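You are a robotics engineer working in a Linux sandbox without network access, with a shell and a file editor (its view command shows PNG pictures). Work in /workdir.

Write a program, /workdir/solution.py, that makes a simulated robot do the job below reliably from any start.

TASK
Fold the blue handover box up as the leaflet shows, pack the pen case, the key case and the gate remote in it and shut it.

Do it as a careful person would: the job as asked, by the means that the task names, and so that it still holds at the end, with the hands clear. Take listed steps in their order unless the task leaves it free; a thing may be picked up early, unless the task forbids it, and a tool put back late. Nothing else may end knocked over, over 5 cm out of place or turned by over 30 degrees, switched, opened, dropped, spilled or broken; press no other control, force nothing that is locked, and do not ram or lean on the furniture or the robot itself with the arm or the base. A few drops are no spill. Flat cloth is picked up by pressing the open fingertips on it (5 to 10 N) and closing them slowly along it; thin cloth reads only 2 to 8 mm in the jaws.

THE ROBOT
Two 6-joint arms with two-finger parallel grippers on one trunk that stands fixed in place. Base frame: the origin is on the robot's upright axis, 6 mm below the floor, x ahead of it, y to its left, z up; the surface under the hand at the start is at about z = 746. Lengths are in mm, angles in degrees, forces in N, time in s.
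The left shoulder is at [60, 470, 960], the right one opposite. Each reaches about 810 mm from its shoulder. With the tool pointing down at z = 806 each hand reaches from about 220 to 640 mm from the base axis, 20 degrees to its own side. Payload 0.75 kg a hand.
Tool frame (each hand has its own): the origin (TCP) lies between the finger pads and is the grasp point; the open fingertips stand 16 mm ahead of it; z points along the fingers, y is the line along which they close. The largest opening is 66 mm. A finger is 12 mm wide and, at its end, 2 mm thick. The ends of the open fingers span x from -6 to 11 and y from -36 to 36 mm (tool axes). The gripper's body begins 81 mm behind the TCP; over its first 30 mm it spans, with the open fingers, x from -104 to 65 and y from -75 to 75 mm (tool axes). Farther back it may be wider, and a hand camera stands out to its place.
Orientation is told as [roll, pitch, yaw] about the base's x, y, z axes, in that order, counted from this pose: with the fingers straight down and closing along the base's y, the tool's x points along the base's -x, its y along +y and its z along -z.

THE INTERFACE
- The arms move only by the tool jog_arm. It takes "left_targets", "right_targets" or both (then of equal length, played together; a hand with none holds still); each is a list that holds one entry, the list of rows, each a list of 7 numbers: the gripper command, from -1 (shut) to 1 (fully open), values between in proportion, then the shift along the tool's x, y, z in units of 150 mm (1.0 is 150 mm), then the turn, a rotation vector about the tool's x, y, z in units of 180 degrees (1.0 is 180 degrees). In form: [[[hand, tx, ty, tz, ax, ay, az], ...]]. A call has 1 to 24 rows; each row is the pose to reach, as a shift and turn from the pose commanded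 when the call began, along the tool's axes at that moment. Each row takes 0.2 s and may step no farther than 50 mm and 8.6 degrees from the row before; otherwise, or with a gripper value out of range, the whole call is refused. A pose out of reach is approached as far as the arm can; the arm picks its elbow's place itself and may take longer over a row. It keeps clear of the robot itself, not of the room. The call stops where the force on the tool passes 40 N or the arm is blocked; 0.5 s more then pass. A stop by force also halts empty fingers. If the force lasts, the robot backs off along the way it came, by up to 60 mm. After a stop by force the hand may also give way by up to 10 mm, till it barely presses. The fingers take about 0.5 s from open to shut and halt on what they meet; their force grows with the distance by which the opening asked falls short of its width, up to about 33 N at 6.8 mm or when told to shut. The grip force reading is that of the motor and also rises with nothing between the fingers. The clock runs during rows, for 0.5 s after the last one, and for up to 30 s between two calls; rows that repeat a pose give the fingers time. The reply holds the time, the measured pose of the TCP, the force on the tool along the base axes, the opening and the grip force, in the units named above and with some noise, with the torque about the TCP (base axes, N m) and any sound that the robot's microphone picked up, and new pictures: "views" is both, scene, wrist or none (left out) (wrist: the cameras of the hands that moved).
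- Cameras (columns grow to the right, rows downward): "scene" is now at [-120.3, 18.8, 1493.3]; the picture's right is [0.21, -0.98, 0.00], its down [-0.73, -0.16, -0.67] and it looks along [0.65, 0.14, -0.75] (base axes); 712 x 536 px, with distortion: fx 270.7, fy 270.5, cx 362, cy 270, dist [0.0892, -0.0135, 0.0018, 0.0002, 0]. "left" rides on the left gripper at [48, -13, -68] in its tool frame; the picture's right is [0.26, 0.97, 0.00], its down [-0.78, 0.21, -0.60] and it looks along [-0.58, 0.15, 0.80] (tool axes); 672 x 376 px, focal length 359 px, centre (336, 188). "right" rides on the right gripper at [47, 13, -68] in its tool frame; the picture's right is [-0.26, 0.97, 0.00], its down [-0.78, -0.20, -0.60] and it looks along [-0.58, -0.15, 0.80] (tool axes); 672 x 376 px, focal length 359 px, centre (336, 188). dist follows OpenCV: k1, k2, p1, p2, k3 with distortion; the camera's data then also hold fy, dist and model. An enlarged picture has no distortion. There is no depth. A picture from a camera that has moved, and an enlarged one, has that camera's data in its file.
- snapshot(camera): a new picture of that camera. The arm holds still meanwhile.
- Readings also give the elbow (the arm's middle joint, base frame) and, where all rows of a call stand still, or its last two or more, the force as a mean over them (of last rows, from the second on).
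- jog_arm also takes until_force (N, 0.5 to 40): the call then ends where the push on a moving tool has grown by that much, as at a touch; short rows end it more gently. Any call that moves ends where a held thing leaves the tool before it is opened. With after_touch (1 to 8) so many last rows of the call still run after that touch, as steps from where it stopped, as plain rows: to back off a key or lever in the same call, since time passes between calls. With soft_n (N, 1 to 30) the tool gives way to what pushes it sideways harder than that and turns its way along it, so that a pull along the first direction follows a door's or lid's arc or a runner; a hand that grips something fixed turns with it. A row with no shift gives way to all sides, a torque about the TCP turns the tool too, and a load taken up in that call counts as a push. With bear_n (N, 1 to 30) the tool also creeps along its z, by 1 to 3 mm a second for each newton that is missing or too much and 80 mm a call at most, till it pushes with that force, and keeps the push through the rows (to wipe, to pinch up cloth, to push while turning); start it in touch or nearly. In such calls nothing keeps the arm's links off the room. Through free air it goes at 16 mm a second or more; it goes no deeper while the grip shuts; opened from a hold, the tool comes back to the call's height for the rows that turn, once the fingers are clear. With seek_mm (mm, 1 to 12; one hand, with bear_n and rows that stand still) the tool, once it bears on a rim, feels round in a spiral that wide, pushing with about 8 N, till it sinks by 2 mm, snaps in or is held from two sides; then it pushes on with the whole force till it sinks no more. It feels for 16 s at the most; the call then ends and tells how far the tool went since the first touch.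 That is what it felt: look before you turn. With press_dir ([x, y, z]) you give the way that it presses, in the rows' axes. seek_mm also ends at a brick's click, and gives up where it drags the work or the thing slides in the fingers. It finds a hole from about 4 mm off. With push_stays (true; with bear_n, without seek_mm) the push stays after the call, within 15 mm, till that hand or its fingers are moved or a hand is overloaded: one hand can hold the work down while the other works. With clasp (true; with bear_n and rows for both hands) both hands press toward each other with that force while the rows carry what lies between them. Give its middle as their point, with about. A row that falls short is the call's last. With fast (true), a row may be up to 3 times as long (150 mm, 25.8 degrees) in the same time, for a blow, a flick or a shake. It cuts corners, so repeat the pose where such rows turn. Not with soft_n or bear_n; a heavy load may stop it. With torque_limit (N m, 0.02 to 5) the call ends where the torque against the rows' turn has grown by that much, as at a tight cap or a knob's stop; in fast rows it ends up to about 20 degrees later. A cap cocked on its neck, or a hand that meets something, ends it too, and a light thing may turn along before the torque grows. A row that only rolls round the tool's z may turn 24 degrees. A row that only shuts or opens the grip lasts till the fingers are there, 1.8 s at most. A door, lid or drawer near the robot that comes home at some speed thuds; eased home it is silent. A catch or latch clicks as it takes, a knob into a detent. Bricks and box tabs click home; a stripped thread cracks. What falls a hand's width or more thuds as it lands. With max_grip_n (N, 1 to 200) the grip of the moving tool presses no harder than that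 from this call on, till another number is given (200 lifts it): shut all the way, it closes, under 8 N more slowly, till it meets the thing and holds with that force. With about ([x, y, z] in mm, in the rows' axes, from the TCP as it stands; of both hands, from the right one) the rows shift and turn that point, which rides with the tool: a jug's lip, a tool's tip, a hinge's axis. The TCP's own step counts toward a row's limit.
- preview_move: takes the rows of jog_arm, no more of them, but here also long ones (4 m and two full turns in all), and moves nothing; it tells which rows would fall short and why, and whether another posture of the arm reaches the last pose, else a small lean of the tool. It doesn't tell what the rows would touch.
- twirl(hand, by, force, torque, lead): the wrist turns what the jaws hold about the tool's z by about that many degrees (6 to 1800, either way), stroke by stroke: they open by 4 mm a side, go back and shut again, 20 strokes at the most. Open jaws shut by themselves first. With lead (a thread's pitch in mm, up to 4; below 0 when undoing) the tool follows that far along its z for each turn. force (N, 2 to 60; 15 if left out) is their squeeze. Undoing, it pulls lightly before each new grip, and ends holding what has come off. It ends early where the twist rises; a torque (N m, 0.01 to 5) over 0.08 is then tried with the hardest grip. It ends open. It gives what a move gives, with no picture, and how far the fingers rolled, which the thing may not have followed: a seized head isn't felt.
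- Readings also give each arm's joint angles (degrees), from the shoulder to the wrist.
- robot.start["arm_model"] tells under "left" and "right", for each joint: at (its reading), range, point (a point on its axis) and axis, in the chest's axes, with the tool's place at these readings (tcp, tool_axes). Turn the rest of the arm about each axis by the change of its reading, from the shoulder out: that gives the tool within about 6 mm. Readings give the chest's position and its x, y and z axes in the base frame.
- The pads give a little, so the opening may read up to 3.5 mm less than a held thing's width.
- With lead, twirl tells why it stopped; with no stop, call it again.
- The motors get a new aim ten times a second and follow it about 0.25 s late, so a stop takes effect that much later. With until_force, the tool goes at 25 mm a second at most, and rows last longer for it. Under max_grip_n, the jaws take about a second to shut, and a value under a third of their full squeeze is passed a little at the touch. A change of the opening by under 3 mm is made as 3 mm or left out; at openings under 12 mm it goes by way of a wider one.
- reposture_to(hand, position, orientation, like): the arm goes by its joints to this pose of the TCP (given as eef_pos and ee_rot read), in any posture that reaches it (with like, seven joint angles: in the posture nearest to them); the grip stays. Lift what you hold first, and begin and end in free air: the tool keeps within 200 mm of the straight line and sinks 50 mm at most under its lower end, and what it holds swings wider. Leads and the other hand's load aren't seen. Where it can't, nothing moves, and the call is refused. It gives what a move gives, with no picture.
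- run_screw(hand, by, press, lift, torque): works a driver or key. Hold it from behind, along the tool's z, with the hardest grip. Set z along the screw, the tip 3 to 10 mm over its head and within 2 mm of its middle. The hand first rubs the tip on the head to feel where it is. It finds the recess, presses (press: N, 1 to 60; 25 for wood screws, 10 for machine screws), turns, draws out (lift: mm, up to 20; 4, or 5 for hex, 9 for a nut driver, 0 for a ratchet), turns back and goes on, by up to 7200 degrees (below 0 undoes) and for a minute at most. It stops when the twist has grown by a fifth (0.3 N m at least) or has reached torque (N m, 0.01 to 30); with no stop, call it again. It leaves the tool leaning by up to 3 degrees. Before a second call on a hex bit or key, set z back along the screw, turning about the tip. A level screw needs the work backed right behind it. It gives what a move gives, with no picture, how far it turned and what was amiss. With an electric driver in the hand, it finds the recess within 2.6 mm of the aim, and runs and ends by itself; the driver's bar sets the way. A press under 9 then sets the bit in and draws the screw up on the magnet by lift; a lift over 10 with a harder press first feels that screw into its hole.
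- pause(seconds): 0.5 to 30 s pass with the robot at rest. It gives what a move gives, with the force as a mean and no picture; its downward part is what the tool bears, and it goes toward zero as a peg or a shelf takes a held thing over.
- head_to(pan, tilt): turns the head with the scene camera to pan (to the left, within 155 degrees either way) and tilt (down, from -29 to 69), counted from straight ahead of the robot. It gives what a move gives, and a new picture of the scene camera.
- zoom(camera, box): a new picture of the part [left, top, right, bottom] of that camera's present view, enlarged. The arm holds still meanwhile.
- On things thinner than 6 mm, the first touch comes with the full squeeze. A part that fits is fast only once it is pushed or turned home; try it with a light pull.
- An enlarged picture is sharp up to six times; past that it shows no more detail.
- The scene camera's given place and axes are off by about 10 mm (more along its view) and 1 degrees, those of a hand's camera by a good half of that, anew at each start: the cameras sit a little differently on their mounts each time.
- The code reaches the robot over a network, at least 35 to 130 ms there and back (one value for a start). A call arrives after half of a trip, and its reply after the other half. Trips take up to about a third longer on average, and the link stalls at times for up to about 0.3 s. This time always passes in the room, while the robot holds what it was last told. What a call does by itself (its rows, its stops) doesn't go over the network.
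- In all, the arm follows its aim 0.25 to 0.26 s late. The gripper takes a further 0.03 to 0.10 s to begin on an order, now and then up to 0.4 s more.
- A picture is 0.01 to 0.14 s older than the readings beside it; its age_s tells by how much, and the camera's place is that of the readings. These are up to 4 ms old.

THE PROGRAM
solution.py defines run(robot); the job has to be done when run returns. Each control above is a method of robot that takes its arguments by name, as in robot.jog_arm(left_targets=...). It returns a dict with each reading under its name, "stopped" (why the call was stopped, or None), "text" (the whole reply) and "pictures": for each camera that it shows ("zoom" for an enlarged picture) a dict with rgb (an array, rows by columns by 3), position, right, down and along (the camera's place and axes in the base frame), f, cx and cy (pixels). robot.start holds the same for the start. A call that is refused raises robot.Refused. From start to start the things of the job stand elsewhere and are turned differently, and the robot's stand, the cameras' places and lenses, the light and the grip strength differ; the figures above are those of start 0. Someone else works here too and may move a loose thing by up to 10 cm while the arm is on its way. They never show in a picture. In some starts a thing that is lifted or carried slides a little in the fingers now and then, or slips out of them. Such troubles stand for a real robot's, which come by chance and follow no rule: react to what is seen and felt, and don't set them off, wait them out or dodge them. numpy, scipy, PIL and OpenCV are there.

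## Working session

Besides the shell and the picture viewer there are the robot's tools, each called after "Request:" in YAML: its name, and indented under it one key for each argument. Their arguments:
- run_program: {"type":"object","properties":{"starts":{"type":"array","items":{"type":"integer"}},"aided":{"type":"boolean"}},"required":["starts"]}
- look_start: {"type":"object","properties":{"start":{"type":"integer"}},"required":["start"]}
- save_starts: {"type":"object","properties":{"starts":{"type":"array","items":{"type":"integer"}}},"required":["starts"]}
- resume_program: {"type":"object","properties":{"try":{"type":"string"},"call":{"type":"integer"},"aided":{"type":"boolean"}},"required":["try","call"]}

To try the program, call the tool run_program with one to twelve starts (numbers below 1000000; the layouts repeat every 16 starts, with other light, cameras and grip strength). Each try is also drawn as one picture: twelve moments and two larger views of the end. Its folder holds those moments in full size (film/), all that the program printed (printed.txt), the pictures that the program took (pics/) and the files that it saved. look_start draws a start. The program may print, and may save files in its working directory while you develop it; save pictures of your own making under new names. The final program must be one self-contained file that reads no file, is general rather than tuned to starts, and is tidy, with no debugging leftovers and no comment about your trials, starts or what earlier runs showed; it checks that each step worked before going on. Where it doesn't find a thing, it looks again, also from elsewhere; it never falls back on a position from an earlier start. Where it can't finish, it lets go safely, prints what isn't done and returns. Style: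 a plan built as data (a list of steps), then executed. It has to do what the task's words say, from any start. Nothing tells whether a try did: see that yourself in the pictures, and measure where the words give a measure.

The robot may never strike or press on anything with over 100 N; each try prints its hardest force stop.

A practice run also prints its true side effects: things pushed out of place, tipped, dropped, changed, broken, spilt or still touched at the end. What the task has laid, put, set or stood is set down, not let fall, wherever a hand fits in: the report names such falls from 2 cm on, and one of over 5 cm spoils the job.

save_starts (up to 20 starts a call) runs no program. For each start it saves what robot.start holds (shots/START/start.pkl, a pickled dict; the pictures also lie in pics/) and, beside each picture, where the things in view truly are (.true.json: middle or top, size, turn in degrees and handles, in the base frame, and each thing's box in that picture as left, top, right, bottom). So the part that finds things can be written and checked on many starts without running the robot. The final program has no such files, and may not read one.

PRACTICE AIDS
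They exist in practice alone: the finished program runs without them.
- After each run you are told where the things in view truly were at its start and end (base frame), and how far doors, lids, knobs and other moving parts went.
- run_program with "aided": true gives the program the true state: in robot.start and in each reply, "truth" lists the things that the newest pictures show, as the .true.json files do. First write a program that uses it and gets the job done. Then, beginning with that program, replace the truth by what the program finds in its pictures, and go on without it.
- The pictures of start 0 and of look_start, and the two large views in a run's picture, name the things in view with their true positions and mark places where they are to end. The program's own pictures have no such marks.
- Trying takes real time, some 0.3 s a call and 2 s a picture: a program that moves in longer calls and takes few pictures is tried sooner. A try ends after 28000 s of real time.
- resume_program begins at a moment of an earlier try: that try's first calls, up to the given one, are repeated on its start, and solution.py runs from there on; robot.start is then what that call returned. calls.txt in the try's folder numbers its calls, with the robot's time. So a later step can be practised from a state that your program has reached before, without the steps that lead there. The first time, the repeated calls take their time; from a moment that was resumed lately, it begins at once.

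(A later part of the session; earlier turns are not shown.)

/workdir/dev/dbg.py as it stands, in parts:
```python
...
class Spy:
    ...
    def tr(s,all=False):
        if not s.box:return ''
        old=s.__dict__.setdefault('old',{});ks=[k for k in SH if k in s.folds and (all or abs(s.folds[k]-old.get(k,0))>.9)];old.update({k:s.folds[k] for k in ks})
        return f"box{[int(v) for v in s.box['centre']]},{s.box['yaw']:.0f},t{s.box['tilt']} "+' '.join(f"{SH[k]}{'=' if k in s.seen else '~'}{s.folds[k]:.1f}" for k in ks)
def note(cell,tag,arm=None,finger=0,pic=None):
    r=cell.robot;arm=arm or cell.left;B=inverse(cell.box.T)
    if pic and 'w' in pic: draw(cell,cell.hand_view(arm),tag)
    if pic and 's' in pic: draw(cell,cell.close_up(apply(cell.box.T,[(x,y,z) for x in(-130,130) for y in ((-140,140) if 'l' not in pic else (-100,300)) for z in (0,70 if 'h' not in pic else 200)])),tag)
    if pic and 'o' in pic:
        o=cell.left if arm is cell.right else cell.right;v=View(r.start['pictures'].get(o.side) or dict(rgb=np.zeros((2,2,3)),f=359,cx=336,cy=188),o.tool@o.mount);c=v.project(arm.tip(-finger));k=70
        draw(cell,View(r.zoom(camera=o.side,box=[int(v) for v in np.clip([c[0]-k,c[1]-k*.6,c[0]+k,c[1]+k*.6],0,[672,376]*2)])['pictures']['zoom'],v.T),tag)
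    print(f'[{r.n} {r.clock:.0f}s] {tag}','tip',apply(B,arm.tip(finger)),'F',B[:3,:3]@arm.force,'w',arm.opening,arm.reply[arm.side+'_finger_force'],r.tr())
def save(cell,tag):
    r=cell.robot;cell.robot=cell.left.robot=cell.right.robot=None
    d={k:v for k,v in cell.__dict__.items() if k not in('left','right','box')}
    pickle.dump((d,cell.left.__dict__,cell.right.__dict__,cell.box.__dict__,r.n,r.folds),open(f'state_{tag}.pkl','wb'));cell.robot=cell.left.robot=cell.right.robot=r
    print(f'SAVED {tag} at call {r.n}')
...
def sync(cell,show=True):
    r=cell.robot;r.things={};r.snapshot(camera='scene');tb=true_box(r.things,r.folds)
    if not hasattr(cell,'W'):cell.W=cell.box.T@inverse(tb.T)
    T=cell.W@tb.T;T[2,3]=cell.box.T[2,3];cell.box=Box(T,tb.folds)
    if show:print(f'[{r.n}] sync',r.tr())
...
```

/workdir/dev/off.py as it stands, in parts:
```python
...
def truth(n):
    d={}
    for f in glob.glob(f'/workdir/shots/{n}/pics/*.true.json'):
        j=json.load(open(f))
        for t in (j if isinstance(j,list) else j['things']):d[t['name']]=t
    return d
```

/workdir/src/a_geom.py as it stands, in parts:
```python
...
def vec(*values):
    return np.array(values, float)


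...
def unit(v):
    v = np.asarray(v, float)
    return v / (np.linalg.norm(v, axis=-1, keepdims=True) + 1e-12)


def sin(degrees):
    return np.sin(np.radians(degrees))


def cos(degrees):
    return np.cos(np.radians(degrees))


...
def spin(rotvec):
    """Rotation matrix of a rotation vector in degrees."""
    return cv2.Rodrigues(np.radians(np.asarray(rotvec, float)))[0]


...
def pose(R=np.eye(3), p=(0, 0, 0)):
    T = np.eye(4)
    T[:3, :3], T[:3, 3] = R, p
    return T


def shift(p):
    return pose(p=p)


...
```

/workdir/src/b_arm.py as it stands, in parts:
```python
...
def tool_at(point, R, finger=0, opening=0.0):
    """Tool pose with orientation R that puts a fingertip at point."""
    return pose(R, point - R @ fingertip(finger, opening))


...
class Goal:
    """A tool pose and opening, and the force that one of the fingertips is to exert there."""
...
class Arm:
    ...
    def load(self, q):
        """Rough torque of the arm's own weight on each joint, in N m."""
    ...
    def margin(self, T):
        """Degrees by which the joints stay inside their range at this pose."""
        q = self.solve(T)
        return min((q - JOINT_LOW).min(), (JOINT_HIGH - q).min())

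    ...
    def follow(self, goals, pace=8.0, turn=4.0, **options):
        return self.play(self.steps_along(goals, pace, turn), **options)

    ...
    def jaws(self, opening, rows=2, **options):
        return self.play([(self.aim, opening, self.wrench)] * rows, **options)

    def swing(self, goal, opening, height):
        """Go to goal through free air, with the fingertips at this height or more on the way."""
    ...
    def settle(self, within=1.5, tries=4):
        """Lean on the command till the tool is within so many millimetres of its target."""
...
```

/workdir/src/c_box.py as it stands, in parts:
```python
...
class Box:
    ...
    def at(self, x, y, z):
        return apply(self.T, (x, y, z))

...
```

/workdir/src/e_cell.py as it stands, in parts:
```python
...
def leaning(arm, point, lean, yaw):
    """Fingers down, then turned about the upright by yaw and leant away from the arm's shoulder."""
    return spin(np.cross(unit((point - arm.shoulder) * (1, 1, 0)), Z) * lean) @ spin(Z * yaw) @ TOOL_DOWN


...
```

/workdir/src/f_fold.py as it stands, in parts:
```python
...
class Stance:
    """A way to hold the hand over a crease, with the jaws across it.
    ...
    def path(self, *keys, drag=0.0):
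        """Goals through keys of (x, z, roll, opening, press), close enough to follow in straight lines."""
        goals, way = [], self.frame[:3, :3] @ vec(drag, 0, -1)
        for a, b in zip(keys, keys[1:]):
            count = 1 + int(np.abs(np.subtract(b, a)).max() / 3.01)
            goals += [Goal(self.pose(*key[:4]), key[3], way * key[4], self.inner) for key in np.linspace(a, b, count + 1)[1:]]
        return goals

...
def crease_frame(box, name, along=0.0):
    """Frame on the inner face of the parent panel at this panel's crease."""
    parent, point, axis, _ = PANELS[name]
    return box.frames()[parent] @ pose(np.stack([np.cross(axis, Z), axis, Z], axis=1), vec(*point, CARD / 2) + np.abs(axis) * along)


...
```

```bash
cd /workdir && cat src/e_cell.py src/f_fold.py dev/dbg.py dev/exp.py dev/*.sh dev/off.py
```

```text
# ---------------------------------------------------------------- the work place

TABLE_GUESS = 742.0


class Cell:
    """The robot, and what it knows of the things on the table."""

    def __init__(self, robot):
        self.robot = robot
        self.left, self.right = Arm(robot, "left"), Arm(robot, "right")
        self.head = robot.start["pictures"]["scene"]
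        self.head_pose = camera_pose(self.head)
        self.table = TABLE_GUESS
        self.box = None

    def overview(self):
        return View(self.robot.snapshot(camera="scene")["pictures"]["scene"], self.head_pose)

    def close_up(self, points):
        """Enlarged picture from the head that holds all these points."""
        pixels = View(self.head, self.head_pose).project(points)
        size = self.head["rgb"].shape[1::-1]
        corners = np.clip([pixels.min(0) - 7, pixels.max(0) + 8], 0, size)
        reply = self.robot.zoom(camera="scene", box=[int(v) for v in corners.ravel()])
        return View(reply["pictures"]["zoom"], self.head_pose)

    def hand_view(self, arm):
        return View(self.robot.snapshot(camera=arm.side)["pictures"][arm.side], arm.tool @ arm.mount)

    def park(self, arm):
        side = np.sign(arm.shoulder[1])
        arm.swing(pose(TOOL_DOWN, arm.shoulder + vec(250, side * 60, 110)), OPEN, self.table + 240)

    def sight_blank(self):
        """Pose of the flat blank as the head sees it."""
        T = find_blank(self.overview(), self.table + CARD / 2)
        if T is None:
            raise Trouble("the flat blank is not in view")
        view = self.close_up(apply(T, EDGE_POINT))
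        view.T = inverse(T) @ self.head_pose
        if fit_camera(view) is None:
            raise Trouble("the blank's outline does not fit")
        return self.head_pose @ inverse(view.T)


def level(T):
    return pose(spin(Z * heading(T[:3, 0])), T[:3, 3])


def leaning(arm, point, lean, yaw):
    """Fingers down, then turned about the upright by yaw and leant away from the arm's shoulder."""
    return spin(np.cross(unit((point - arm.shoulder) * (1, 1, 0)), Z) * lean) @ spin(Z * yaw) @ TOOL_DOWN


def find_the_blank(cell):
    for arm in (cell.left, cell.right):
        arm.reposture(shift(Z * 15) @ arm.command)
        cell.park(arm)
    for pan, tilt in ((8, 48), (30, 48), (-15, 48)):
        cell.head = cell.robot.head_to(pan=pan, tilt=tilt)["pictures"]["scene"]
        cell.head_pose = camera_pose(cell.head)
        try:
            T = cell.sight_blank()
        except Trouble:
            continue
        cell.box = Box(level(T))
        cell.head_pose = cell.box.T @ inverse(T) @ cell.head_pose
        cell.table = T[2, 3] - CARD / 2
        return
    raise Trouble("the flat blank was not found")


def survey_poses(cell, arm):
    """Varied tool poses from which the hand camera sees the blank."""
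    centre = cell.box.at(0, 40, 0)
    out = unit((centre - arm.shoulder) * (1, 1, 0))
    across = np.cross(Z, out)
    poses = []
    for lean, cant, yaw, distance in ((0, 0, 0, 380), (20, 20, 60, 330), (50, -15, 130, 340), (20, -20, 90, 300),
                                      (-10, 15, 10, 290), (15, -15, -60, 380), (35, 15, -110, 300)):
        for extra in range(0, 60, 5):
            R = spin(-across * (lean + extra * 0.4)) @ spin(out * cant) @ spin(Z * (heading(out) + yaw)) @ TOOL_DOWN
            sight = R @ unit(arm.mount[:3, 2] - 0.15 * arm.mount[:3, 1])
            T = pose(R, centre - out * extra * 2 - sight * (distance + 3 * extra) - R @ arm.mount[:3, 3])
            T[2, 3] = max(T[2, 3], cell.table + 130, 990 if T[0, 3] < 280 else 0)
            if arm.margin(T) > 8:
                poses.append(T)
                break
    return poses


def calibrate(cell, side):
    """Find the arm's joint offsets and camera mount from pictures of the flat blank."""
    arm = getattr(cell, side)
    shots = []
    for T in survey_poses(cell, arm):
        arm.swing(T, OPEN, cell.table + 100)
        shots.append((arm.joints(), cell.hand_view(arm)))
    cell.park(arm)
    arm.mount = mount = fit_mount([view for _, view in shots], arm.mount)
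    for _ in range(2):
        fits = []
        for q, view in shots:
            view.T = inverse(cell.box.T) @ arm.true_pose(q) @ arm.mount
            weight = fit_camera(view)
            if weight is not None:
                fits.append((q, cell.box.T @ view.T, weight))

        def misfit(x):
            arm.offsets, arm.base, arm.mount = x[:6], x[6:9], about(TIP, x[9:], 1) @ mount
            return np.concatenate([x / np.repeat((2.5, 15, 0.2), (6, 3, 3))] + [
                weight @ pose_vector(inverse(T) @ arm.true_pose(q) @ arm.mount) for q, T, weight in fits])

        misses = misfit(least_squares(misfit, np.zeros(12), loss="soft_l1").x)[12:]
    pickle.dump((fits,mount),open(f'cal_{side}.pkl','wb'))  #DEV
    print('calib', side, len(shots), len(fits), arm.offsets, arm.base, np.abs(misses).reshape(-1, 6).max(1))  #DEV
    if len(fits) < 4 or np.median(np.abs(misses)) > 2:
        raise Trouble(f"the {side} hand's pictures of the blank do not agree")


# ---------------------------------------------------------------- folding

PRESS = 29.0


class Stance:
    """A way to hold the hand over a crease, with the jaws across it.

    The frame has x from the crease toward its parent panel, y along the crease and z up."""

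    def __init__(self, frame, pitch=0.0, inner=1):
        self.frame, self.pitch, self.inner = frame, pitch, inner

    def pose(self, x, z, roll, opening):
        """Tool pose with the inner fingertip at x, z and the hand rolled over toward the parent panel."""
        R = spin(Y * roll) @ spin(X * self.pitch) @ tool_axes(-Z, X * self.inner)
        low_corner = 5 * R[:, 0] * np.sign(np.round(R[2, 0], 2))
        return self.frame @ tool_at(vec(x, 0, z + 1.7 * max(0.0, sin(roll))) + low_corner, R, self.inner, opening)

    def path(self, *keys, drag=0.0):
        """Goals through keys of (x, z, roll, opening, press), close enough to follow in straight lines."""
        goals, way = [], self.frame[:3, :3] @ vec(drag, 0, -1)
        for a, b in zip(keys, keys[1:]):
            count = 1 + int(np.abs(np.subtract(b, a)).max() / 3.01)
            goals += [Goal(self.pose(*key[:4]), key[3], way * key[4], self.inner) for key in np.linspace(a, b, count + 1)[1:]]
        return goals

    def tip(self, arm):
        return apply(inverse(self.frame), arm.tip(self.inner))

    def roll(self, arm):
        closing = self.frame[:3, :3].T @ arm.tool[:3, 1] * self.inner
        return heading(vec(closing[0], -closing[2]))


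def crease_frame(box, name, along=0.0):
    """Frame on the inner face of the parent panel at this panel's crease."""
    parent, point, axis, _ = PANELS[name]
    return box.frames()[parent] @ pose(np.stack([np.cross(axis, Z), axis, Z], axis=1), vec(*point, CARD / 2) + np.abs(axis) * along)


def squeezing(goals, opening):
    """The same goals with the jaws told to close further than the card lets them."""
    for goal in goals:
        goal.opening = opening
    return goals


def straddle(cell, arm, stance, x, dip, wide, height=8):
    """Set the inner fingertip down on the parent panel, with the other finger beyond the panel's edge."""
    above = stance.pose(x, height, dip, wide)
    if norm(pose_vector(inverse(above) @ arm.target)) < 25 and not arm.astray:
        arm.move(above, wide)
    else:
        arm.swing(above, wide, cell.table + 90)
    arm.settle(1.5)
    arm.follow(stance.path((x, height, dip, wide, 0), (x, 4, dip, wide, 0), (x, 2, dip, wide, 0), (x, 0, dip, wide, 0), (x, 0, dip, wide, 18)))
    stance.frame = stance.frame @ shift(Z * np.clip(stance.tip(arm)[2], -3, 3))
    note(cell, f'pressed {stance.roll(arm):.1f}', arm, stance.inner)  #DEV


def pinch_up(cell, arm, stance, span, flat, roll, turn, wait):
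    """Press the parent panel with one finger, pinch the panel's edge with the other and roll it up."""
    x, dip = min(5.0, (OPEN - span) * 0.4), -115 / span * flat
    wide = min(OPEN, span + x + 8)
    straddle(cell, arm, stance, x, dip, wide)
    N=lambda t:note(cell, f'{t} {stance.roll(arm):.1f}', arm, stance.inner)  #DEV
    dip += np.clip(dip - stance.roll(arm), -1, 2)
    arm.follow(stance.path((x, 0, dip, wide, 18), (x, 0, dip, wide, PRESS))
               + squeezing(stance.path((x, 0, dip, wide, PRESS), (x, 0, dip, span + x, PRESS)), span - 3.5), max_grip_n=15)
    N('pinched')  #DEV
    arm.follow(squeezing(stance.path((x, 0, dip, arm.opening, PRESS), (x, 0, roll, arm.opening, PRESS - roll / 6), drag=0.12), arm.grip), turn=turn)
    arm.reply = arm.robot.pause(seconds=wait)
    N('held')  #DEV
    arm.follow(stance.path((x, 0, roll, arm.opening, 20), (x, 0, roll, arm.opening, 8), (x, 0, roll - 9, wide, 2), (x, 3, 0, wide, 0), (x, 8, 0, wide, 0)))


def crease_over(cell, arm, stance, x, start, wide, tight, roll=46):
    """With the inner fingertip on the parent panel, close the jaws on the raised panel and bend it past upright."""
    straddle(cell, arm, stance, x, start, wide)
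    arm.follow(stance.path((x, 0, start, wide, 15), (x, 0, start, tight, 15)), max_grip_n=200)
    note(cell, 'shut', arm, stance.inner)  #DEV
    arm.follow(stance.path((x, 0, start, tight, 15), (x, 0, roll, tight, 10)), turn=2.5)
    arm.reply = arm.robot.pause(seconds=9)
    note(cell, f'over {stance.roll(arm):.1f}', arm, stance.inner, 's')  #DEV
    arm.follow(stance.path((x, 0, roll, tight, 10), (x, 0, 0, tight + x, 3), (x, 0, -3, tight + x + 18, 0), (x + 4, 12, -3, tight + x + 22, 0)))
    arm.move(shift(Z * 60) @ arm.target, pace=12)


def roomiest(arm, choices, poses_of):
    """The choice whose poses leave the joints most room, and then lie nearest."""
    def merit(choice):
        poses = poses_of(choice)
        return min(20, *(arm.margin(T) for T in poses)) - 0.01 * np.abs(arm.solve(poses[0]) - arm.aim).sum()

    return max(choices, key=merit)


def sweep_ear(cell, arm, name):
    """Stand one finger on the floor, and close and turn the jaws so that the other one brings the ear to it."""
    rest, card = cell.box.folds[name], cell.box.raised_points()
    hinge = vec(name[1] * SIDE_X, PANELS[name][1][1], CARD / 2)
    along, inward = -Y * np.sign(hinge[1]), -X * name[1]

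    def stance(angle, end, radius, finger):
        closing, anchor = along * sin(angle) + inward * cos(angle), hinge + radius * (inward * sin(end) - along * cos(end))
        return Stance(cell.box.T @ pose(np.stack([closing, np.cross(Z, closing), Z], axis=1), anchor), inner=finger)

    def merit(plan):
        start, end, radius, finger = plan
        poses = [stance(angle, *plan[1:]).pose(0, 0, 4, OPEN) for angle in (start, end)]
        from_hinge = radius * cos(end - rest) + OPEN * sin(start - rest)
        return (min(end, rest + 95) + 12 * min(7, arm.clearance(card, poses[0], OPEN)) + 2 * min(15, *map(arm.margin, poses))
                - 3 * max(0, abs(from_hinge - 30) - 12) + 0.3 * radius - 0.01 * np.abs(arm.solve(poses[0]) - arm.aim).sum())

    start, *plan = max(itertools.product(rest + np.arange(0, 30, 7), range(70, 141, 10), (40, 45, 50), (1, -1)), key=merit)
    first = stance(start, *plan)
    print('ear plan', start, plan, arm.clearance(card, first.pose(0, 0, 4, OPEN), OPEN))  #DEV
    straddle(cell, arm, first, 0, 4, OPEN, height=62)
    hinge[2] = apply(inverse(cell.box.T), first.frame[:3, 3])[2]
    sweep = [(stance(angle, *plan).pose(0, 0, 4, wide), wide) for angle, wide in np.linspace((start, OPEN), (plan[0], 3), 19)]
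    arm.follow([Goal(T, wide, -Z * 18, first.inner) for T, wide in sweep], max_grip_n=200)
    arm.reply = arm.robot.pause(seconds=8)
    note(cell, 'swept', arm, first.inner)  #DEV
    arm.follow([Goal(T, wide, -Z * 8, first.inner) for T, wide in sweep[::-1][:15]], turn=6)
    arm.move(shift(Z * 65) @ arm.target, pace=12)


def stroke(cell, arm, stance, x, keys, wait=8):
    """With the inner fingertip pressed on the parent panel, go through keys of (roll, opening) and back."""
    straddle(cell, arm, stance, x, *keys[0], height=55)
    arm.follow(stance.path(*[(x, 0, *key, 18) for key in keys]), turn=2.5, max_grip_n=200)
    arm.reply = arm.robot.pause(seconds=wait)
    note(cell, f'over {stance.roll(arm):.1f}', arm, stance.inner)  #DEV
    arm.follow(stance.path(*[(x, 0, *key, 6) for key in keys[::-1]], (x, 3, *keys[0], 0)))
    arm.move(shift(Z * 65) @ arm.target, pace=12)
import sys,pickle,time,glob
np.set_printoptions(suppress=True,linewidth=220,precision=1)
TN={'left side':('side',-1),'right side':('side',1),'left front ear':('front ear',-1),'right front ear':('front ear',1),'left back ear':('back ear',-1),'right back ear':('back ear',1),'front wall':'front','wall top':'top','inner wall':'inner','back wall':'back','lid':'lid','lid flap':'flap','left lid wing':('wing',-1),'right lid wing':('wing',1)}
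SH={('side',-1):'L',('side',1):'R',('front ear',-1):'LF',('front ear',1):'RF',('back ear',-1):'LB',('back ear',1):'RB','front':'F','top':'T','inner':'I','back':'B','lid':'lid','flap':'flap',('wing',-1):'LW',('wing',1):'RW'}
VERBOSE=0
class Spy:
    """Development wrapper: logs extra reply text, keeps the newest truth."""
    def __init__(s,robot):
        s._r=robot;s.start=robot.start;s.Refused=robot.Refused;s.n=0;s.folds={};s.seen={};s.box=None;s.clock=0;s.things={};s._truth(robot.start)
        sys.stdout=open('log.txt','w',buffering=1)
    def _truth(s,r):
        if r.get('truth'):
            s.seen={TN[t['name'][18:]]:t['now'] for t in r['truth'] if t['name'][18:] in TN};s.folds.update(s.seen)
            s.things.update({t['name']:t for t in r['truth']});s.box=s.things.get('blue handover box')
    def __getattr__(s,k):
        def f(**kw):
            r=getattr(s._r,k)(**kw);s.n+=1;s._truth(r);s.clock=r.get('clock',s.clock)
            if k in('jog_arm','reposture_to','pause'):
                for l in r['text'].split('\n'):
                    if not l.startswith(('left_','right_','chest','head','clock','left joints','right joints','stops so far')):print('  TXT',s.n,l[:260])
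            return r
        return f
    def tr(s,all=False):
        if not s.box:return ''
        old=s.__dict__.setdefault('old',{});ks=[k for k in SH if k in s.folds and (all or abs(s.folds[k]-old.get(k,0))>.9)];old.update({k:s.folds[k] for k in ks})
        return f"box{[int(v) for v in s.box['centre']]},{s.box['yaw']:.0f},t{s.box['tilt']} "+' '.join(f"{SH[k]}{'=' if k in s.seen else '~'}{s.folds[k]:.1f}" for k in ks)
def note(cell,tag,arm=None,finger=0,pic=None):
    r=cell.robot;arm=arm or cell.left;B=inverse(cell.box.T)
    if pic and 'w' in pic: draw(cell,cell.hand_view(arm),tag)
    if pic and 's' in pic: draw(cell,cell.close_up(apply(cell.box.T,[(x,y,z) for x in(-130,130) for y in ((-140,140) if 'l' not in pic else (-100,300)) for z in (0,70 if 'h' not in pic else 200)])),tag)
    if pic and 'o' in pic:
        o=cell.left if arm is cell.right else cell.right;v=View(r.start['pictures'].get(o.side) or dict(rgb=np.zeros((2,2,3)),f=359,cx=336,cy=188),o.tool@o.mount);c=v.project(arm.tip(-finger));k=70
        draw(cell,View(r.zoom(camera=o.side,box=[int(v) for v in np.clip([c[0]-k,c[1]-k*.6,c[0]+k,c[1]+k*.6],0,[672,376]*2)])['pictures']['zoom'],v.T),tag)
    print(f'[{r.n} {r.clock:.0f}s] {tag}','tip',apply(B,arm.tip(finger)),'F',B[:3,:3]@arm.force,'w',arm.opening,arm.reply[arm.side+'_finger_force'],r.tr())
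def save(cell,tag):
    r=cell.robot;cell.robot=cell.left.robot=cell.right.robot=None
    d={k:v for k,v in cell.__dict__.items() if k not in('left','right','box')}
    pickle.dump((d,cell.left.__dict__,cell.right.__dict__,cell.box.__dict__,r.n,r.folds),open(f'state_{tag}.pkl','wb'));cell.robot=cell.left.robot=cell.right.robot=r
    print(f'SAVED {tag} at call {r.n}')
def load(robot,path):
    d,l,r,b,n,f=pickle.load(open('/workdir/runs/'+path,'rb'));cell=Cell.__new__(Cell);cell.__dict__.update(d)
    cell.left=Arm.__new__(Arm);cell.right=Arm.__new__(Arm);cell.box=Box.__new__(Box)
    cell.left.__dict__.update(l);cell.right.__dict__.update(r);cell.box.__dict__.update(b)
    cell.robot=cell.left.robot=cell.right.robot=robot;robot.n=n;robot.folds={**f,**robot.folds}
    for m in(cell.left,cell.right):
        if not hasattr(m,'lead'):m.lag=LAG_GUESS.copy();m.lag_cov=np.array([np.diag(d**2) for d in LAG_DOUBT]);m.trim,m.wrench=np.zeros((2,6));m.lead=m.angles(m.command)-m.aim
        if not hasattr(m,'astray'):m.astray=True;m.lag=LAG_GUESS.copy();m.lag_cov=np.array([np.diag(d**2) for d in LAG_DOUBT])
    return cell
def resight(cell):
    v=cell.close_up(apply(cell.box.T,EDGE_POINT));v.T=inverse(cell.box.T)@cell.head_pose
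    if fit_camera(v) is None: print('resight failed');return
    T=cell.head_pose@inverse(v.T);ray=T[:3,3]-cell.head_pose[:3,3];T[:3,3]+=ray*(cell.box.T[2,3]-T[2,3])/ray[2];cell.box.T=level(T)
def bye(cell):
    for a in(cell.left,cell.right):
        if a.target[2,3]<cell.table+250: a.move(shift(Z*60)@a.target,pace=20);cell.park(a)
    cell.robot.head_to(pan=120,tilt=0)

def draw(cell,view,tag,box=None):
    import os;os.makedirs('my',exist_ok=True);r=cell.robot;box=box or cell.box
    name=f"my/{r.n:03d}_{tag.replace(' ','_')}";pickle.dump((view.picture,view.T,box.T,box.folds,r.folds,r.box,[(a.tool,a.opening,a.joints()) for a in(cell.left,cell.right)]),open(name+'.pkl','wb'))
    im=np.ascontiguousarray(view.picture['rgb'][...,::-1])
    for T,o in zip(box.frames().values(),OUTLINES):
        for a,b in zip(o,np.roll(o,-1,0)):
            n=int(norm(b-a)/5)+2
            for p in view.project(apply(T,np.c_[np.linspace(a,b,n),np.full(n,1.5)])):
                if np.abs(p).max()<2000:cv2.circle(im,(int(p[0]*8),int(p[1]*8)),4,(0,255,255),-1,cv2.LINE_AA,3)
    cv2.imwrite(name+'.png',im)
def servo_log(a,options):
    with open('servo.pkl','ab') as f:
        q=a.joints();P,A,T=a.links(q);F=a.force;M=np.array(a.reply[a.side+'_torque'])
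        pickle.dump(dict(n=a.robot.n,side=a.side,cmd=a.angles(a.command),q=q,aim=a.aim,way=a.way,load=a.load(q),tau=np.cross(A,T[:3,3]-P)@F/1000+A@M,F=F,M=M,opt=options,stopped=a.reply['stopped']),f)
def experiment(f):
    def run(robot):
        robot=Spy(robot)
        try: f(robot)
        except Exception:
            import traceback;print(traceback.format_exc()[-700:])
        robot.head_to(pan=120,tilt=0)
    return run
def true_box(things,folds):
    """Box from truth (pivots and centre), in the true base frame."""
    b=things['blue handover box'];P=[(None,vec(0,0,0),b['centre'])]
    for t in things.values():
        k=TN.get(t['name'][18:])
        if k in('front','back','top','inner','lid','flap') or k and k[0]=='side':P.append((PANELS[k][0],vec(*PANELS[k][1],0),t['pivot']))
        if k:P.append((k,vec(*(OUTLINES[NAMES.index(k)].min(0)+OUTLINES[NAMES.index(k)].max(0))/2,0),t['centre']))
    mk=lambda x:Box(pose(spin(Z*x[3]),x[:3])).folded(folds)
    def f(x):
        F=mk(x).frames();return np.concatenate([apply(F[k or 'floor'],p)-q for k,p,q in P]+[[x[3]-b['yaw']]])
    return mk(least_squares(f,[*b['centre'],b['yaw']],loss='soft_l1',f_scale=.5).x)
def sync(cell,show=True):
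    r=cell.robot;r.things={};r.snapshot(camera='scene');tb=true_box(r.things,r.folds)
    if not hasattr(cell,'W'):cell.W=cell.box.T@inverse(tb.T)
    T=cell.W@tb.T;T[2,3]=cell.box.T[2,3];cell.box=Box(T,tb.folds)
    if show:print(f'[{r.n}] sync',r.tr())
def seeo(cell,arm,tag,finger=0):
    draw(cell,cell.hand_view(cell.left if arm is cell.right else cell.right),tag);note(cell,tag,arm,finger)
def corner(F,T):
  return vec(-51.5*cos(F)-6.7*cos(F+T),51.5*sin(F)+6.7*sin(F+T)-1.5)
@experiment
def run(robot):
  cell=load(robot,'045_start0/state_d.pkl');a,b=cell.left,cell.right;arm=a;robot.tr()
  f=cell.box.folds;F,T,I=f['front'],f['top'],f['inner'];B=F+T+I-180
  st=Stance(crease_frame(cell.box,'front',0),0,1)
  def key(F,B,w,h=17):
    r=B+15;return (*(corner(F,T)+24*vec(cos(B),-sin(B))-h*vec(sin(r),cos(r))+w/2*vec(cos(r),-sin(r))),r,w,0)
  arm.swing(st.pose(*key(F,B,66,-15)[:4]),66,cell.table+100);arm.settle(2)
  arm.follow(st.path(key(F,B,66,-15),key(F,B,66)));arm.jaws(35,4,max_grip_n=10);note(cell,'pinch',arm,1)
  w=arm.opening
  arm.follow(squeezing(st.path(key(F,B,w),key(F+10,B/2+5,w),key(72,12,w)),35));note(cell,'turned',arm,1,'s')
  arm.follow(squeezing(st.path(key(72,12,w),key(55,-20,w)),35))
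  arm.follow(st.path(key(55,-20,w),key(55,-20,66),key(55,-20,66,-25)),max_grip_n=200)
  sync(cell);save(cell,'e');print(robot.tr(1))
  f=cell.box.folds;F,T,I=f['front'],f['top'],f['inner'];B=F+T+I-180
  st=Stance(crease_frame(cell.box,'front',0),0,1)
  def key(F,T,B,r,extra=0,up=0):
    C=corner(F,T);P=C+39*vec(cos(B),-sin(B))+1.5*vec(sin(B),cos(B));c,u=vec(cos(r),-sin(r)),vec(sin(r),cos(r))
    return (P[0],P[1]+up,r,(P-C)@c+1.5+6.7*max(0,-cos(F+T))-.09*max(0,(C-P)@u)+extra,3*(up==0))
  K=[key(F,T,B,-15,14,12),key(F,T,B,-15,14),key(60,15,0,-15,6),key(74,18,25,-10),key(85,22,50,3),key(90,35,70,5),key(90,65,90,4,-3)]
  arm.swing(st.pose(*K[0][:4]),K[0][3],cell.table+100);arm.settle(1.5)
  for k0,k1 in zip(K,K[1:]):
    arm.follow(st.path(k0,k1));note(cell,f'k{np.round(k1[:4])}',arm,1,'s' if k1[3]<40 else None)
  arm.jaws(0,4);note(cell,'clamp',arm,1);save(cell,'f')
  arm.reply=robot.pause(seconds=5)
  arm.jaws(25,4);note(cell,'open',arm,1,'s');print(robot.tr(1))
#!/bin/bash
cd /workdir; cat > /tmp/ed.py; python3 -c "exec(open('dev/sub.py').read());exec(open('/tmp/ed.py').read())"
#!/bin/bash
# dev/mk.sh < experiment  : solution.py = src + dbg + experiment
cd /workdir; cat > dev/exp.py; cat src/*.py dev/dbg.py dev/exp.py > solution.py; python3 -m py_compile solution.py
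#!/bin/bash
# dev/show.sh [cols width sedrange] : log + montage of last run's pictures -> pics/m.png
cd /workdir; D=${D:-$(ls -d runs/* | tail -1)}; echo $D; cut -c1-230 $D/log.txt | tail -${N:-60}
[ -n "$1" ] && [ -d $D/my ] && python3 dev/mont.py pics/m.png $1 $2 $(ls $D/my/*.png | tail -$3)
true
# offline helpers: exec(open('/workdir/dev/off.py').read())
import glob,pickle,json,types,sys,time
exec(''.join(open(f).read() for f in sorted(glob.glob('/workdir/src/*.py')))+open('/workdir/dev/dbg.py').read())
def fake(n):
    r=types.SimpleNamespace(start=pickle.load(open(f'/workdir/shots/{n}/start.pkl','rb')),n=0,folds={});return r
def truth(n):
    d={}
    for f in glob.glob(f'/workdir/shots/{n}/pics/*.true.json'):
        j=json.load(open(f))
        for t in (j if isinstance(j,list) else j['things']):d[t['name']]=t
    return d
```

View /workdir/start0/pics/000_scene.png

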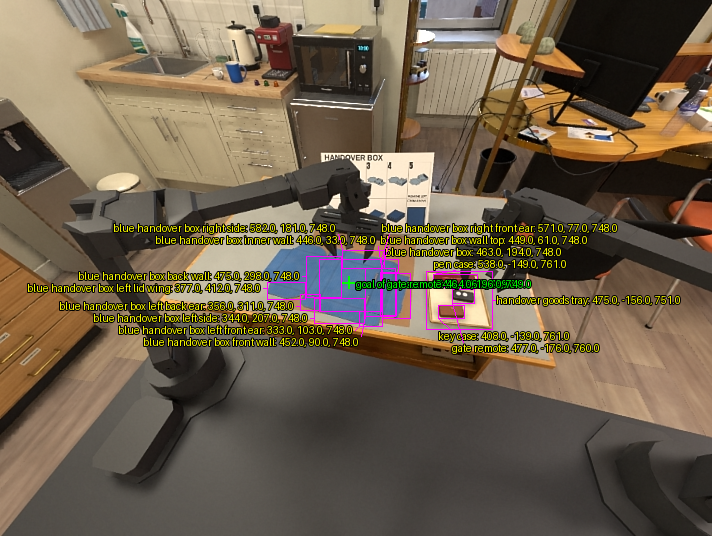

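```bash
cd /workdir && cat runs/046_start0/log.txt | cut -c1-250; ls runs/046_start0 runs/046_start0/my; ls runs | wc -l; df -h /workdir | tail -1
```

```text
[421 1086s] pinch tip [  0.4 -69.4  55.9] F [-0.5 -0.9  0.8] w 46.2 8.8 box[447, 315, 748],-8,t0 I=78.1
  TXT 422 stopped in row 18 (left hand): the held thing left the tool; the commanded pose is now the measured one
[424 1091s] turned tip [ -0.3 -65.2  27.4] F [ 0.8 -0.1  1.3] w 35.0 0.2 box[451, 334, 748],-9,t0 F=52.3 I=90.1
[427] sync box[450, 329, 748],-9,t0 F=44.6 I=77.8
SAVED e at call 427
box[450, 329, 748],-9,t0 L=78.4 R=78.4 LF=81.0 RF=80.6 LB=76.3 RB=80.1 F=44.6 T=10.2 I=77.8 B=-0.0 lid=0.0 flap~0.0 LW~0.1 RW~0.4
[435 1109s] k[-15.  70. -15.  48.] tip [ -1.  -93.9  72.4] F [ 0.6 -0.4  2.3] w 47.5 0.0 box[450, 329, 748],-9,t0 I=79.0
[436 1112s] k[ 12.  51. -15.  45.] tip [ -1.4 -75.   61. ] F [ 2.2 -3.8  6.4] w 44.6 0.3 box[450, 329, 748],-9,t0 LF=87.8 RF=87.6 F=54.6 T=11.5 I=97.3
[438 1113s] k[ 22.  40. -10.  33.] tip [  0.4 -67.7  59.4] F [-4.  -2.1 18.5] w 33.0 1.6 box[451, 329, 748],-9,t0 L=80.0 R=80.0 LF=98.2 RF=98.0 F=61.3
[440 1115s] k[24. 27.  3. 29.] tip [  3.9 -68.2  52.5] F [-4.3 -1.9 24.2] w 29.7 0.3 box[454, 329, 748],-9,t0 L=90.1 R=90.1 LF=97.3 RF=96.4 F=59.4 T=13.9 I=106.7
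  TXT 441 stopped in row 3 (left hand): the force on the tool passed its limit at 48 N (the readings are from after the stop); the commanded pose is now the measured one
[442 1117s] k[19. 19.  5. 20.] tip [  7.6 -70.   53. ] F [-2.6  0.5  2.8] w 20.5 0.1 box[457, 327, 748],-8,t0 LF=95.9 RF=94.8
  TXT 443 stopped in row 5 (left hand): the force on the tool passed its limit at 53 N (the readings are from after the stop); the commanded pose is now the measured one
[444 1118s] k[ 8. 14.  4.  5.] tip [  8.2 -70.4  53. ] F [-2.4  1.6  3.1] w 17.2 0.1 box[458, 327, 748],-8,t0 LF=93.9 RF=92.4
[445 1120s] clamp tip [  8.9 -77.8  54.2] F [ 0.5 -0.5  0.9] w 0.0 24.3 box[457, 321, 748],-8,t0 LF=87.9 RF=87.4 F=55.5
SAVED f at call 445
[448 1127s] open tip [  8.9 -65.6  52.9] F [-1.7  0.   2.4] w 24.8 0.1 box[459, 329, 748],-8,t0 LF=93.3 RF=92.9 F=61.0
box[459, 329, 748],-8,t0 L=90.1 R=90.1 LF=93.3 RF=92.9 LB=76.2 RB=80.1 F=61.0 T=13.6 I=106.6 B=0.0 lid=-0.0 flap~0.0 LW~0.1 RW~0.4
runs/046_start0:
calls.txt
film
film.png
log.txt
my
pics
printed.txt
servo.pkl
solution.py
state_e.pkl
state_f.pkl

runs/046_start0/my:
424_turned.pkl
424_turned.png
438_k[_22.__40._-10.__33.].pkl
438_k[_22.__40._-10.__33.].png
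440_k[24._27.__3._29.].pkl
440_k[24._27.__3._29.].png
442_k[19._19.__5._20.].pkl
442_k[19._19.__5._20.].png
444_k[_8._14.__4.__5.].pkl
444_k[_8._14.__4.__5.].png
448_open.pkl
448_open.png
47
/dev/vda        252G  2.1G   80G   3% /
```

View /workdir/pics/m.png

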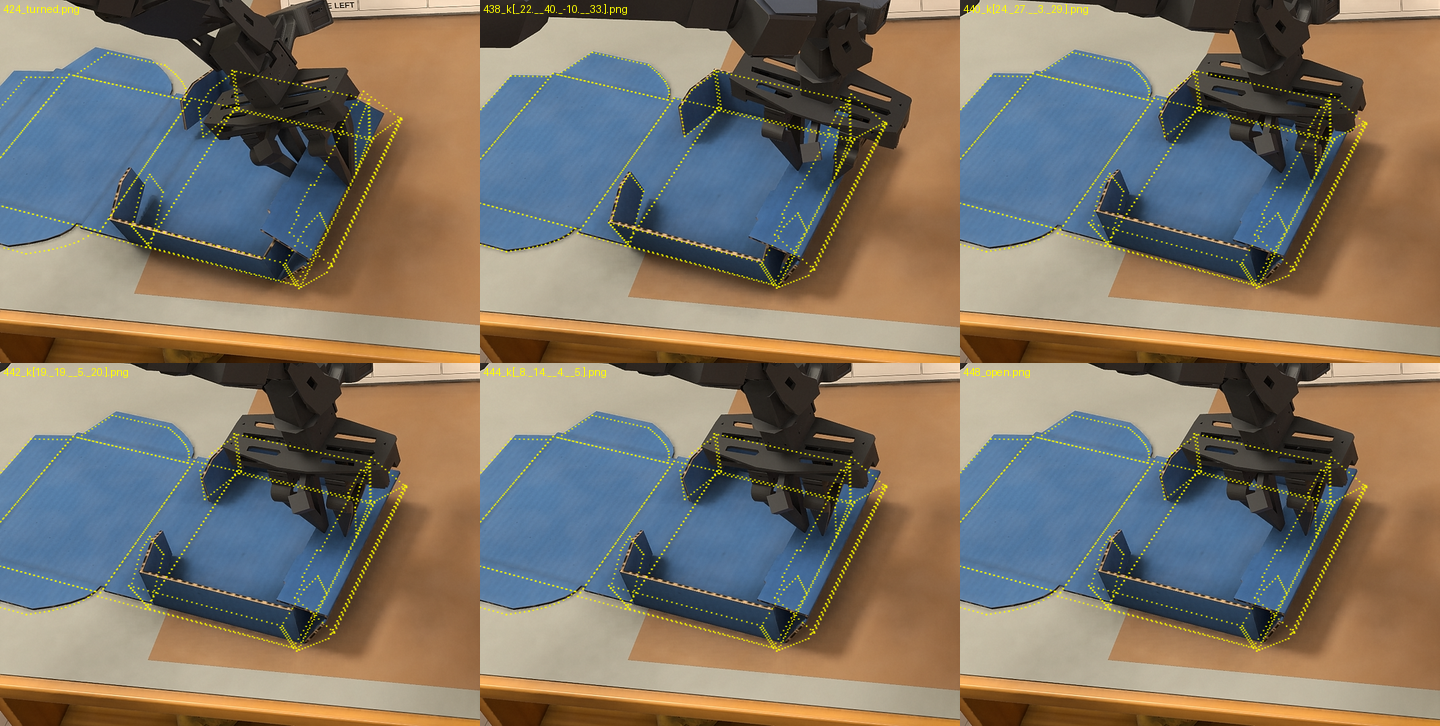

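```bash
cd /workdir
python3 - <<'E'
exec(open('/workdir/dev/off.py').read())
for n in range(16):
    t=truth(n)
    if n==0: print([k for k in t if 'box' not in k])
    b=t['blue handover box'];tr=t['handover goods tray']
    s=[v for k,v in t.items() if 'leaf' in k or 'stand' in k]
    yaw=tr['yaw'];c=np.array(tr['centre'][:2]);R=spin(Z*yaw)[:2,:2]
    print(n,'box',np.round(b['centre'][:2]),round(b['yaw']),'tray',np.round(c),round(yaw),tr['size'][:2],'stand',[(np.round(v['centre'][:2]),round(v['yaw'])) for v in s],' '.join(f"{k[:3]}{[int(x) for x in t[k]['centre'][:2]]}{t[k]['yaw']:.0f}" for k in('pen case','key case','gate remote') if k in t))
E
```

```text
['pen case', 'key case', 'gate remote', 'handover goods tray']
0 box [463. 194.] -6 tray [ 475. -156.] -83 [180.0, 210.0] stand [] pen[538, -149]-81 key[408, -139]-78 gat[477, -176]-90
1 box [512. 216.] -27 tray [325. -74.] -132 [180.0, 210.0] stand [] pen[372, -117]-130 key[294, -12]-127 gat[311, -88]-139
2 box [410. 181.] 14 tray [ 357. -159.] -96 [180.0, 210.0] stand [] pen[421, -165]-94 key[296, -127]-91 gat[355, -178]-103Traceback (most recent call last):
  File "<stdin>", line 5, in <module>
KeyError: 'handover goods tray'
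```

```bash
cd /workdir && python3 -c "
import cv2
im=cv2.imread('pics/maps.png');print(im.shape)
cv2.imwrite('pics/maps_s.png',cv2.resize(im,None,fx=1400/im.shape[1],fy=1400/im.shape[1],interpolation=cv2.INTER_AREA))"; cat dev/maps.py
```

```text
(1288, 1860, 3)
import json,numpy as np,cv2,pickle
tiles=[]
for s in range(16):
    st=pickle.load(open(f'shots/{s}/start.pkl','rb'));c=st['pictures']['scene']
    th={t['name']:t for t in json.load(open(f'shots/{s}/pics/000_scene.true.json'))['things']}
    z=th['blue handover box']['foot_top_z'][0]
    k=2.8
    ys=np.arange(700,-600,-k);xs=np.arange(900,0,-k)
    Y,X=np.meshgrid(ys,xs)
    P=np.stack([X,Y,0*X+z],-1)-c['position']
    d=P@c['along'];a=P@c['right']/d;b=P@c['down']/d;r2=a*a+b*b;k1,k2,p1,p2,_=c['dist'];g=1+k1*r2+k2*r2*r2
    u=c['cx']+c['f']*(a*g+2*p1*a*b+p2*(r2+2*a*a));v=c['cy']+c['fy']*(b*g+p1*(r2+2*b*b)+2*p2*a*b)
    o=cv2.remap(c['rgb'][...,::-1].copy(),u.astype('f'),v.astype('f'),cv2.INTER_CUBIC)
    for sy in (470,-470):
        for r in (600,740): cv2.circle(o,(int((700-sy)/k),int((900-60)/k)),int(r/k),(0,255,0) if sy>0 else (0,0,255),1)
    cv2.putText(o,str(s),(5,20),0,.7,(0,255,255),2)
    tiles.append(o)
    print(s,c['position'],st['head pan, tilt'],c['f'],st['left_eef_pos'],st['right_eef_pos'],st['pictures']['left']['f'],st['pictures']['right']['f'])
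cv2.imwrite('pics/maps.png',np.vstack([np.hstack(tiles[i*4:i*4+4]) for i in range(4)]))
```

View /workdir/pics/maps_s.png

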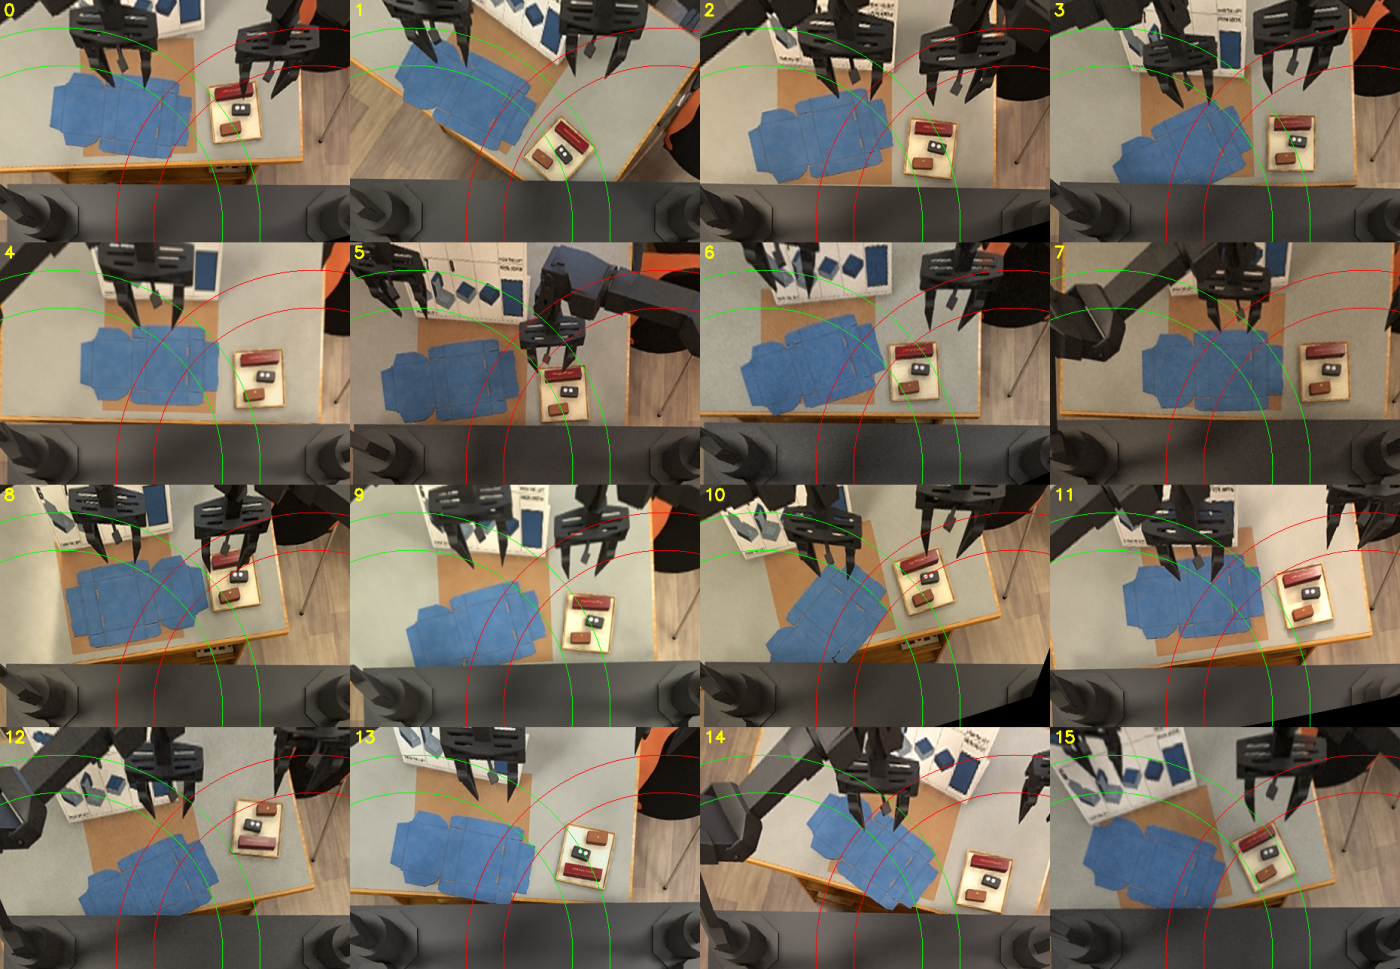

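```bash
cd /workdir && bash dev/mk.sh <<'E'
@experiment
def run(robot):
  cell=load(robot,'045_start0/state_d.pkl');a,b=cell.left,cell.right;robot.tr()
  spot=cell.box.at(0,108,1.5);move=vec(415,95,0)-cell.box.T[:3,3]*(1,1,0)
  R=leaning(a,spot+move,10,0)
  a.swing(tool_at(spot+Z*8,R),0,cell.table+100);a.settle(2)
  T=tool_at(spot,R)
  a.follow([Goal(T,0),Goal(T,0,-Z*10)],pace=2)
  a.follow([Goal(shift(move)@T,0,-Z*10+2*unit(move))],pace=10);a.settle(3)
  sync(cell);note(cell,'dragged',a)
  a.follow([Goal(a.target,0,-Z*26)]);note(cell,'anchor',a);save(cell,'g')
  arm=b
  def key(xo,zo,r,w):return (xo+w*cos(r),zo-w*sin(r),r,w,0)
  K=[key(-58,40,-35,42),key(-30,36,-35,42),key(-15,36,-35,42),key(-1,36,-35,42),key(-1,28,-20,34),key(-1,23,-8,21),key(-1.5,16,0,12)]
  S=[Stance(crease_frame(cell.box,'front',0),p,i) for p in(0,-10,-20,-30) for i in(1,-1)]
  M=[min(arm.margin(s.pose(*k[:4])) for k in K) for s in S];print(np.array(M))
  st=S[int(np.argmax(np.minimum(M,14)))]
  arm.swing(st.pose(*K[0][:4]),K[0][3],cell.table+100);arm.settle(1.5)
  for i,(k0,k1) in enumerate(zip(K,K[1:])):
    G=[Goal(g.T,g.opening,st.frame[:3,0]*(3,4,5,4,0,0)[i]-Z*(1,2,2,4,3,0)[i]) for g in st.path(k0,k1)]
    arm.follow(G);note(cell,f'k{np.round(k1[:4])}',arm,-st.inner,'s' if i>1 else None)
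    if i==2:arm.settle(2);note(cell,'settled',arm,-st.inner);save(cell,'h')
  arm.jaws(0,4);note(cell,'clamp',arm,1);save(cell,'f')
  arm.reply=robot.pause(seconds=5)
  arm.jaws(25,4);note(cell,'open',arm,1,'s');print(robot.tr(1))
E
```

```text
(no output)
```

Request:
resume_program:
  try: "045_start0"
  call: 418
  aided: true

```text
start 0: the program ran to its end; ended at 1133 s after 33 calls; force stops 0; side effects: keybox inner is still touched; keybox back is still touched; picture: runs/047_start0/film.png
truly, at the start (base frame, mm): blue handover box middle [463.0, 194.0, 748.0], turned -6.0 degrees; pen case middle [538.0, -149.0, 761.0], turned -81.0 degrees; blue handover box inside top [464.0, 196.0, 749.0], turned -6.0 degrees; key case middle [408.0, -139.0, 761.0], turned -78.0 degrees; gate remote middle [477.0, -176.0, 760.0], turned -90.0 degrees; blue handover box left front ear middle [333.0, 103.0, 748.0], turned to -0.0 degrees (shut 90.0, open 0.0); blue handover box left side middle [344.0, 207.0, 748.0], turned to 0.0 degrees (shut 90.0, open 0.0); handover goods tray middle [475.0, -156.0, 751.0], turned -83.0 degrees; blue handover box front wall middle [452.0, 90.0, 748.0], turned to -0.0 degrees (shut 90.0, open 0.0); blue handover box wall top middle [449.0, 61.0, 748.0], turned to -0.0 degrees (shut 90.0, open 0.0); blue handover box left back ear middle [356.0, 311.0, 748.0], turned to 0.0 degrees (shut 90.0, open 0.0); blue handover box inner wall middle [446.0, 33.0, 748.0], turned to -0.0 degrees (shut 90.0, open 0.0); blue handover box back wall middle [475.0, 298.0, 748.0], turned to -0.0 degrees (shut 90.0, open 0.0); blue handover box right front ear middle [571.0, 77.0, 748.0], turned to -0.0 degrees (shut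 90.0, open 0.0); blue handover box right side middle [582.0, 181.0, 748.0], turned to 0.0 degrees (shut 90.0, open 0.0); blue handover box left lid wing middle [377.0, 412.0, 748.0], turned to 0.0 degrees (shut 90.0, open 0.0)
truly, at the end (base frame, mm): blue handover box middle [425.0, 120.0, 748.0], turned -9.0 degrees; pen case middle [538.0, -149.0, 761.0], turned -81.0 degrees; blue handover box inside top [426.0, 122.0, 749.0], turned -9.0 degrees; blue handover box wall top middle [413.0, 41.0, 802.0], turned to 14.0 degrees (shut 90.0, open 0.0); blue handover box back wall middle [442.0, 223.0, 748.0], turned to -0.0 degrees (shut 90.0, open 0.0); blue handover box inner wall middle [416.0, 60.0, 789.0], turned to 118.9 degrees (shut 90.0, open 0.0); blue handover box front wall middle [413.0, 41.0, 774.0], turned to 88.1 degrees (shut 90.0, open 0.0); blue handover box left back ear middle [371.0, 212.0, 775.0], turned to 76.2 degrees (shut 90.0, open 0.0); blue handover box right back ear middle [505.0, 189.0, 775.0], turned to 80.1 degrees (shut 90.0, open 0.0); blue handover box lid middle [458.0, 322.0, 748.0], turned to 0.0 degrees (shut 90.0, open 0.0); blue handover box left side middle [331.0, 135.0, 774.0], turned to 86.2 degrees (shut 90.0, open 0.0); blue handover box right side middle [520.0, 105.0, 774.0], turned to 86.2 degrees (shut 90.0, open 0.0); blue handover box left lid wing middle [351.0, 342.0, 748.0], turned to 0.1 degrees (shut 90.0, open 0.0); blue handover box right lid wing middle [566.0, 307.0, 748.0], turned to 0.3 degrees (shut 90.0, open 0.0); blue handover box lid flap middle [473.0, 415.0, 748.0], turned to 0.0 degrees (shut 90.0, open 0.0); handover goods tray middle [475.0, -156.0, 751.0], turned -83.0 degrees
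truly, parts that move: blue handover box left front ear turns from 90 (shut) to 0 (open) degrees: -0 at the start, -0 to 105.7 on the way, 89.4 at the end; blue handover box left side turns from 90 (shut) to 0 (open) degrees: 0 at the start, 0 to 86.2 on the way, 86.2 at the end; blue handover box front wall turns from 90 (shut) to 0 (open) degrees: -0 at the start, -0 to 93.2 on the way, 88.1 at the end; blue handover box wall top turns from 90 (shut) to 0 (open) degrees: -0 at the start, -0 to 21.8 on the way, 14 at the end; blue handover box left back ear turns from 90 (shut) to 0 (open) degrees: 0 at the start, 0 to 76.3 on the way, 76.2 at the end; blue handover box inner wall turns from 90 (shut) to 0 (open) degrees: -0 at the start, -0 to 126.5 on the way, 118.9 at the end; blue handover box back wall turns from 90 (shut) to 0 (open) degrees: -0 at the start, -0 to 0.1 on the way, -0 at the end; blue handover box right front ear turns from 90 (shut) to 0 (open) degrees: -0 at the start, -0 to 105.6 on the way, 93.7 at the end
```

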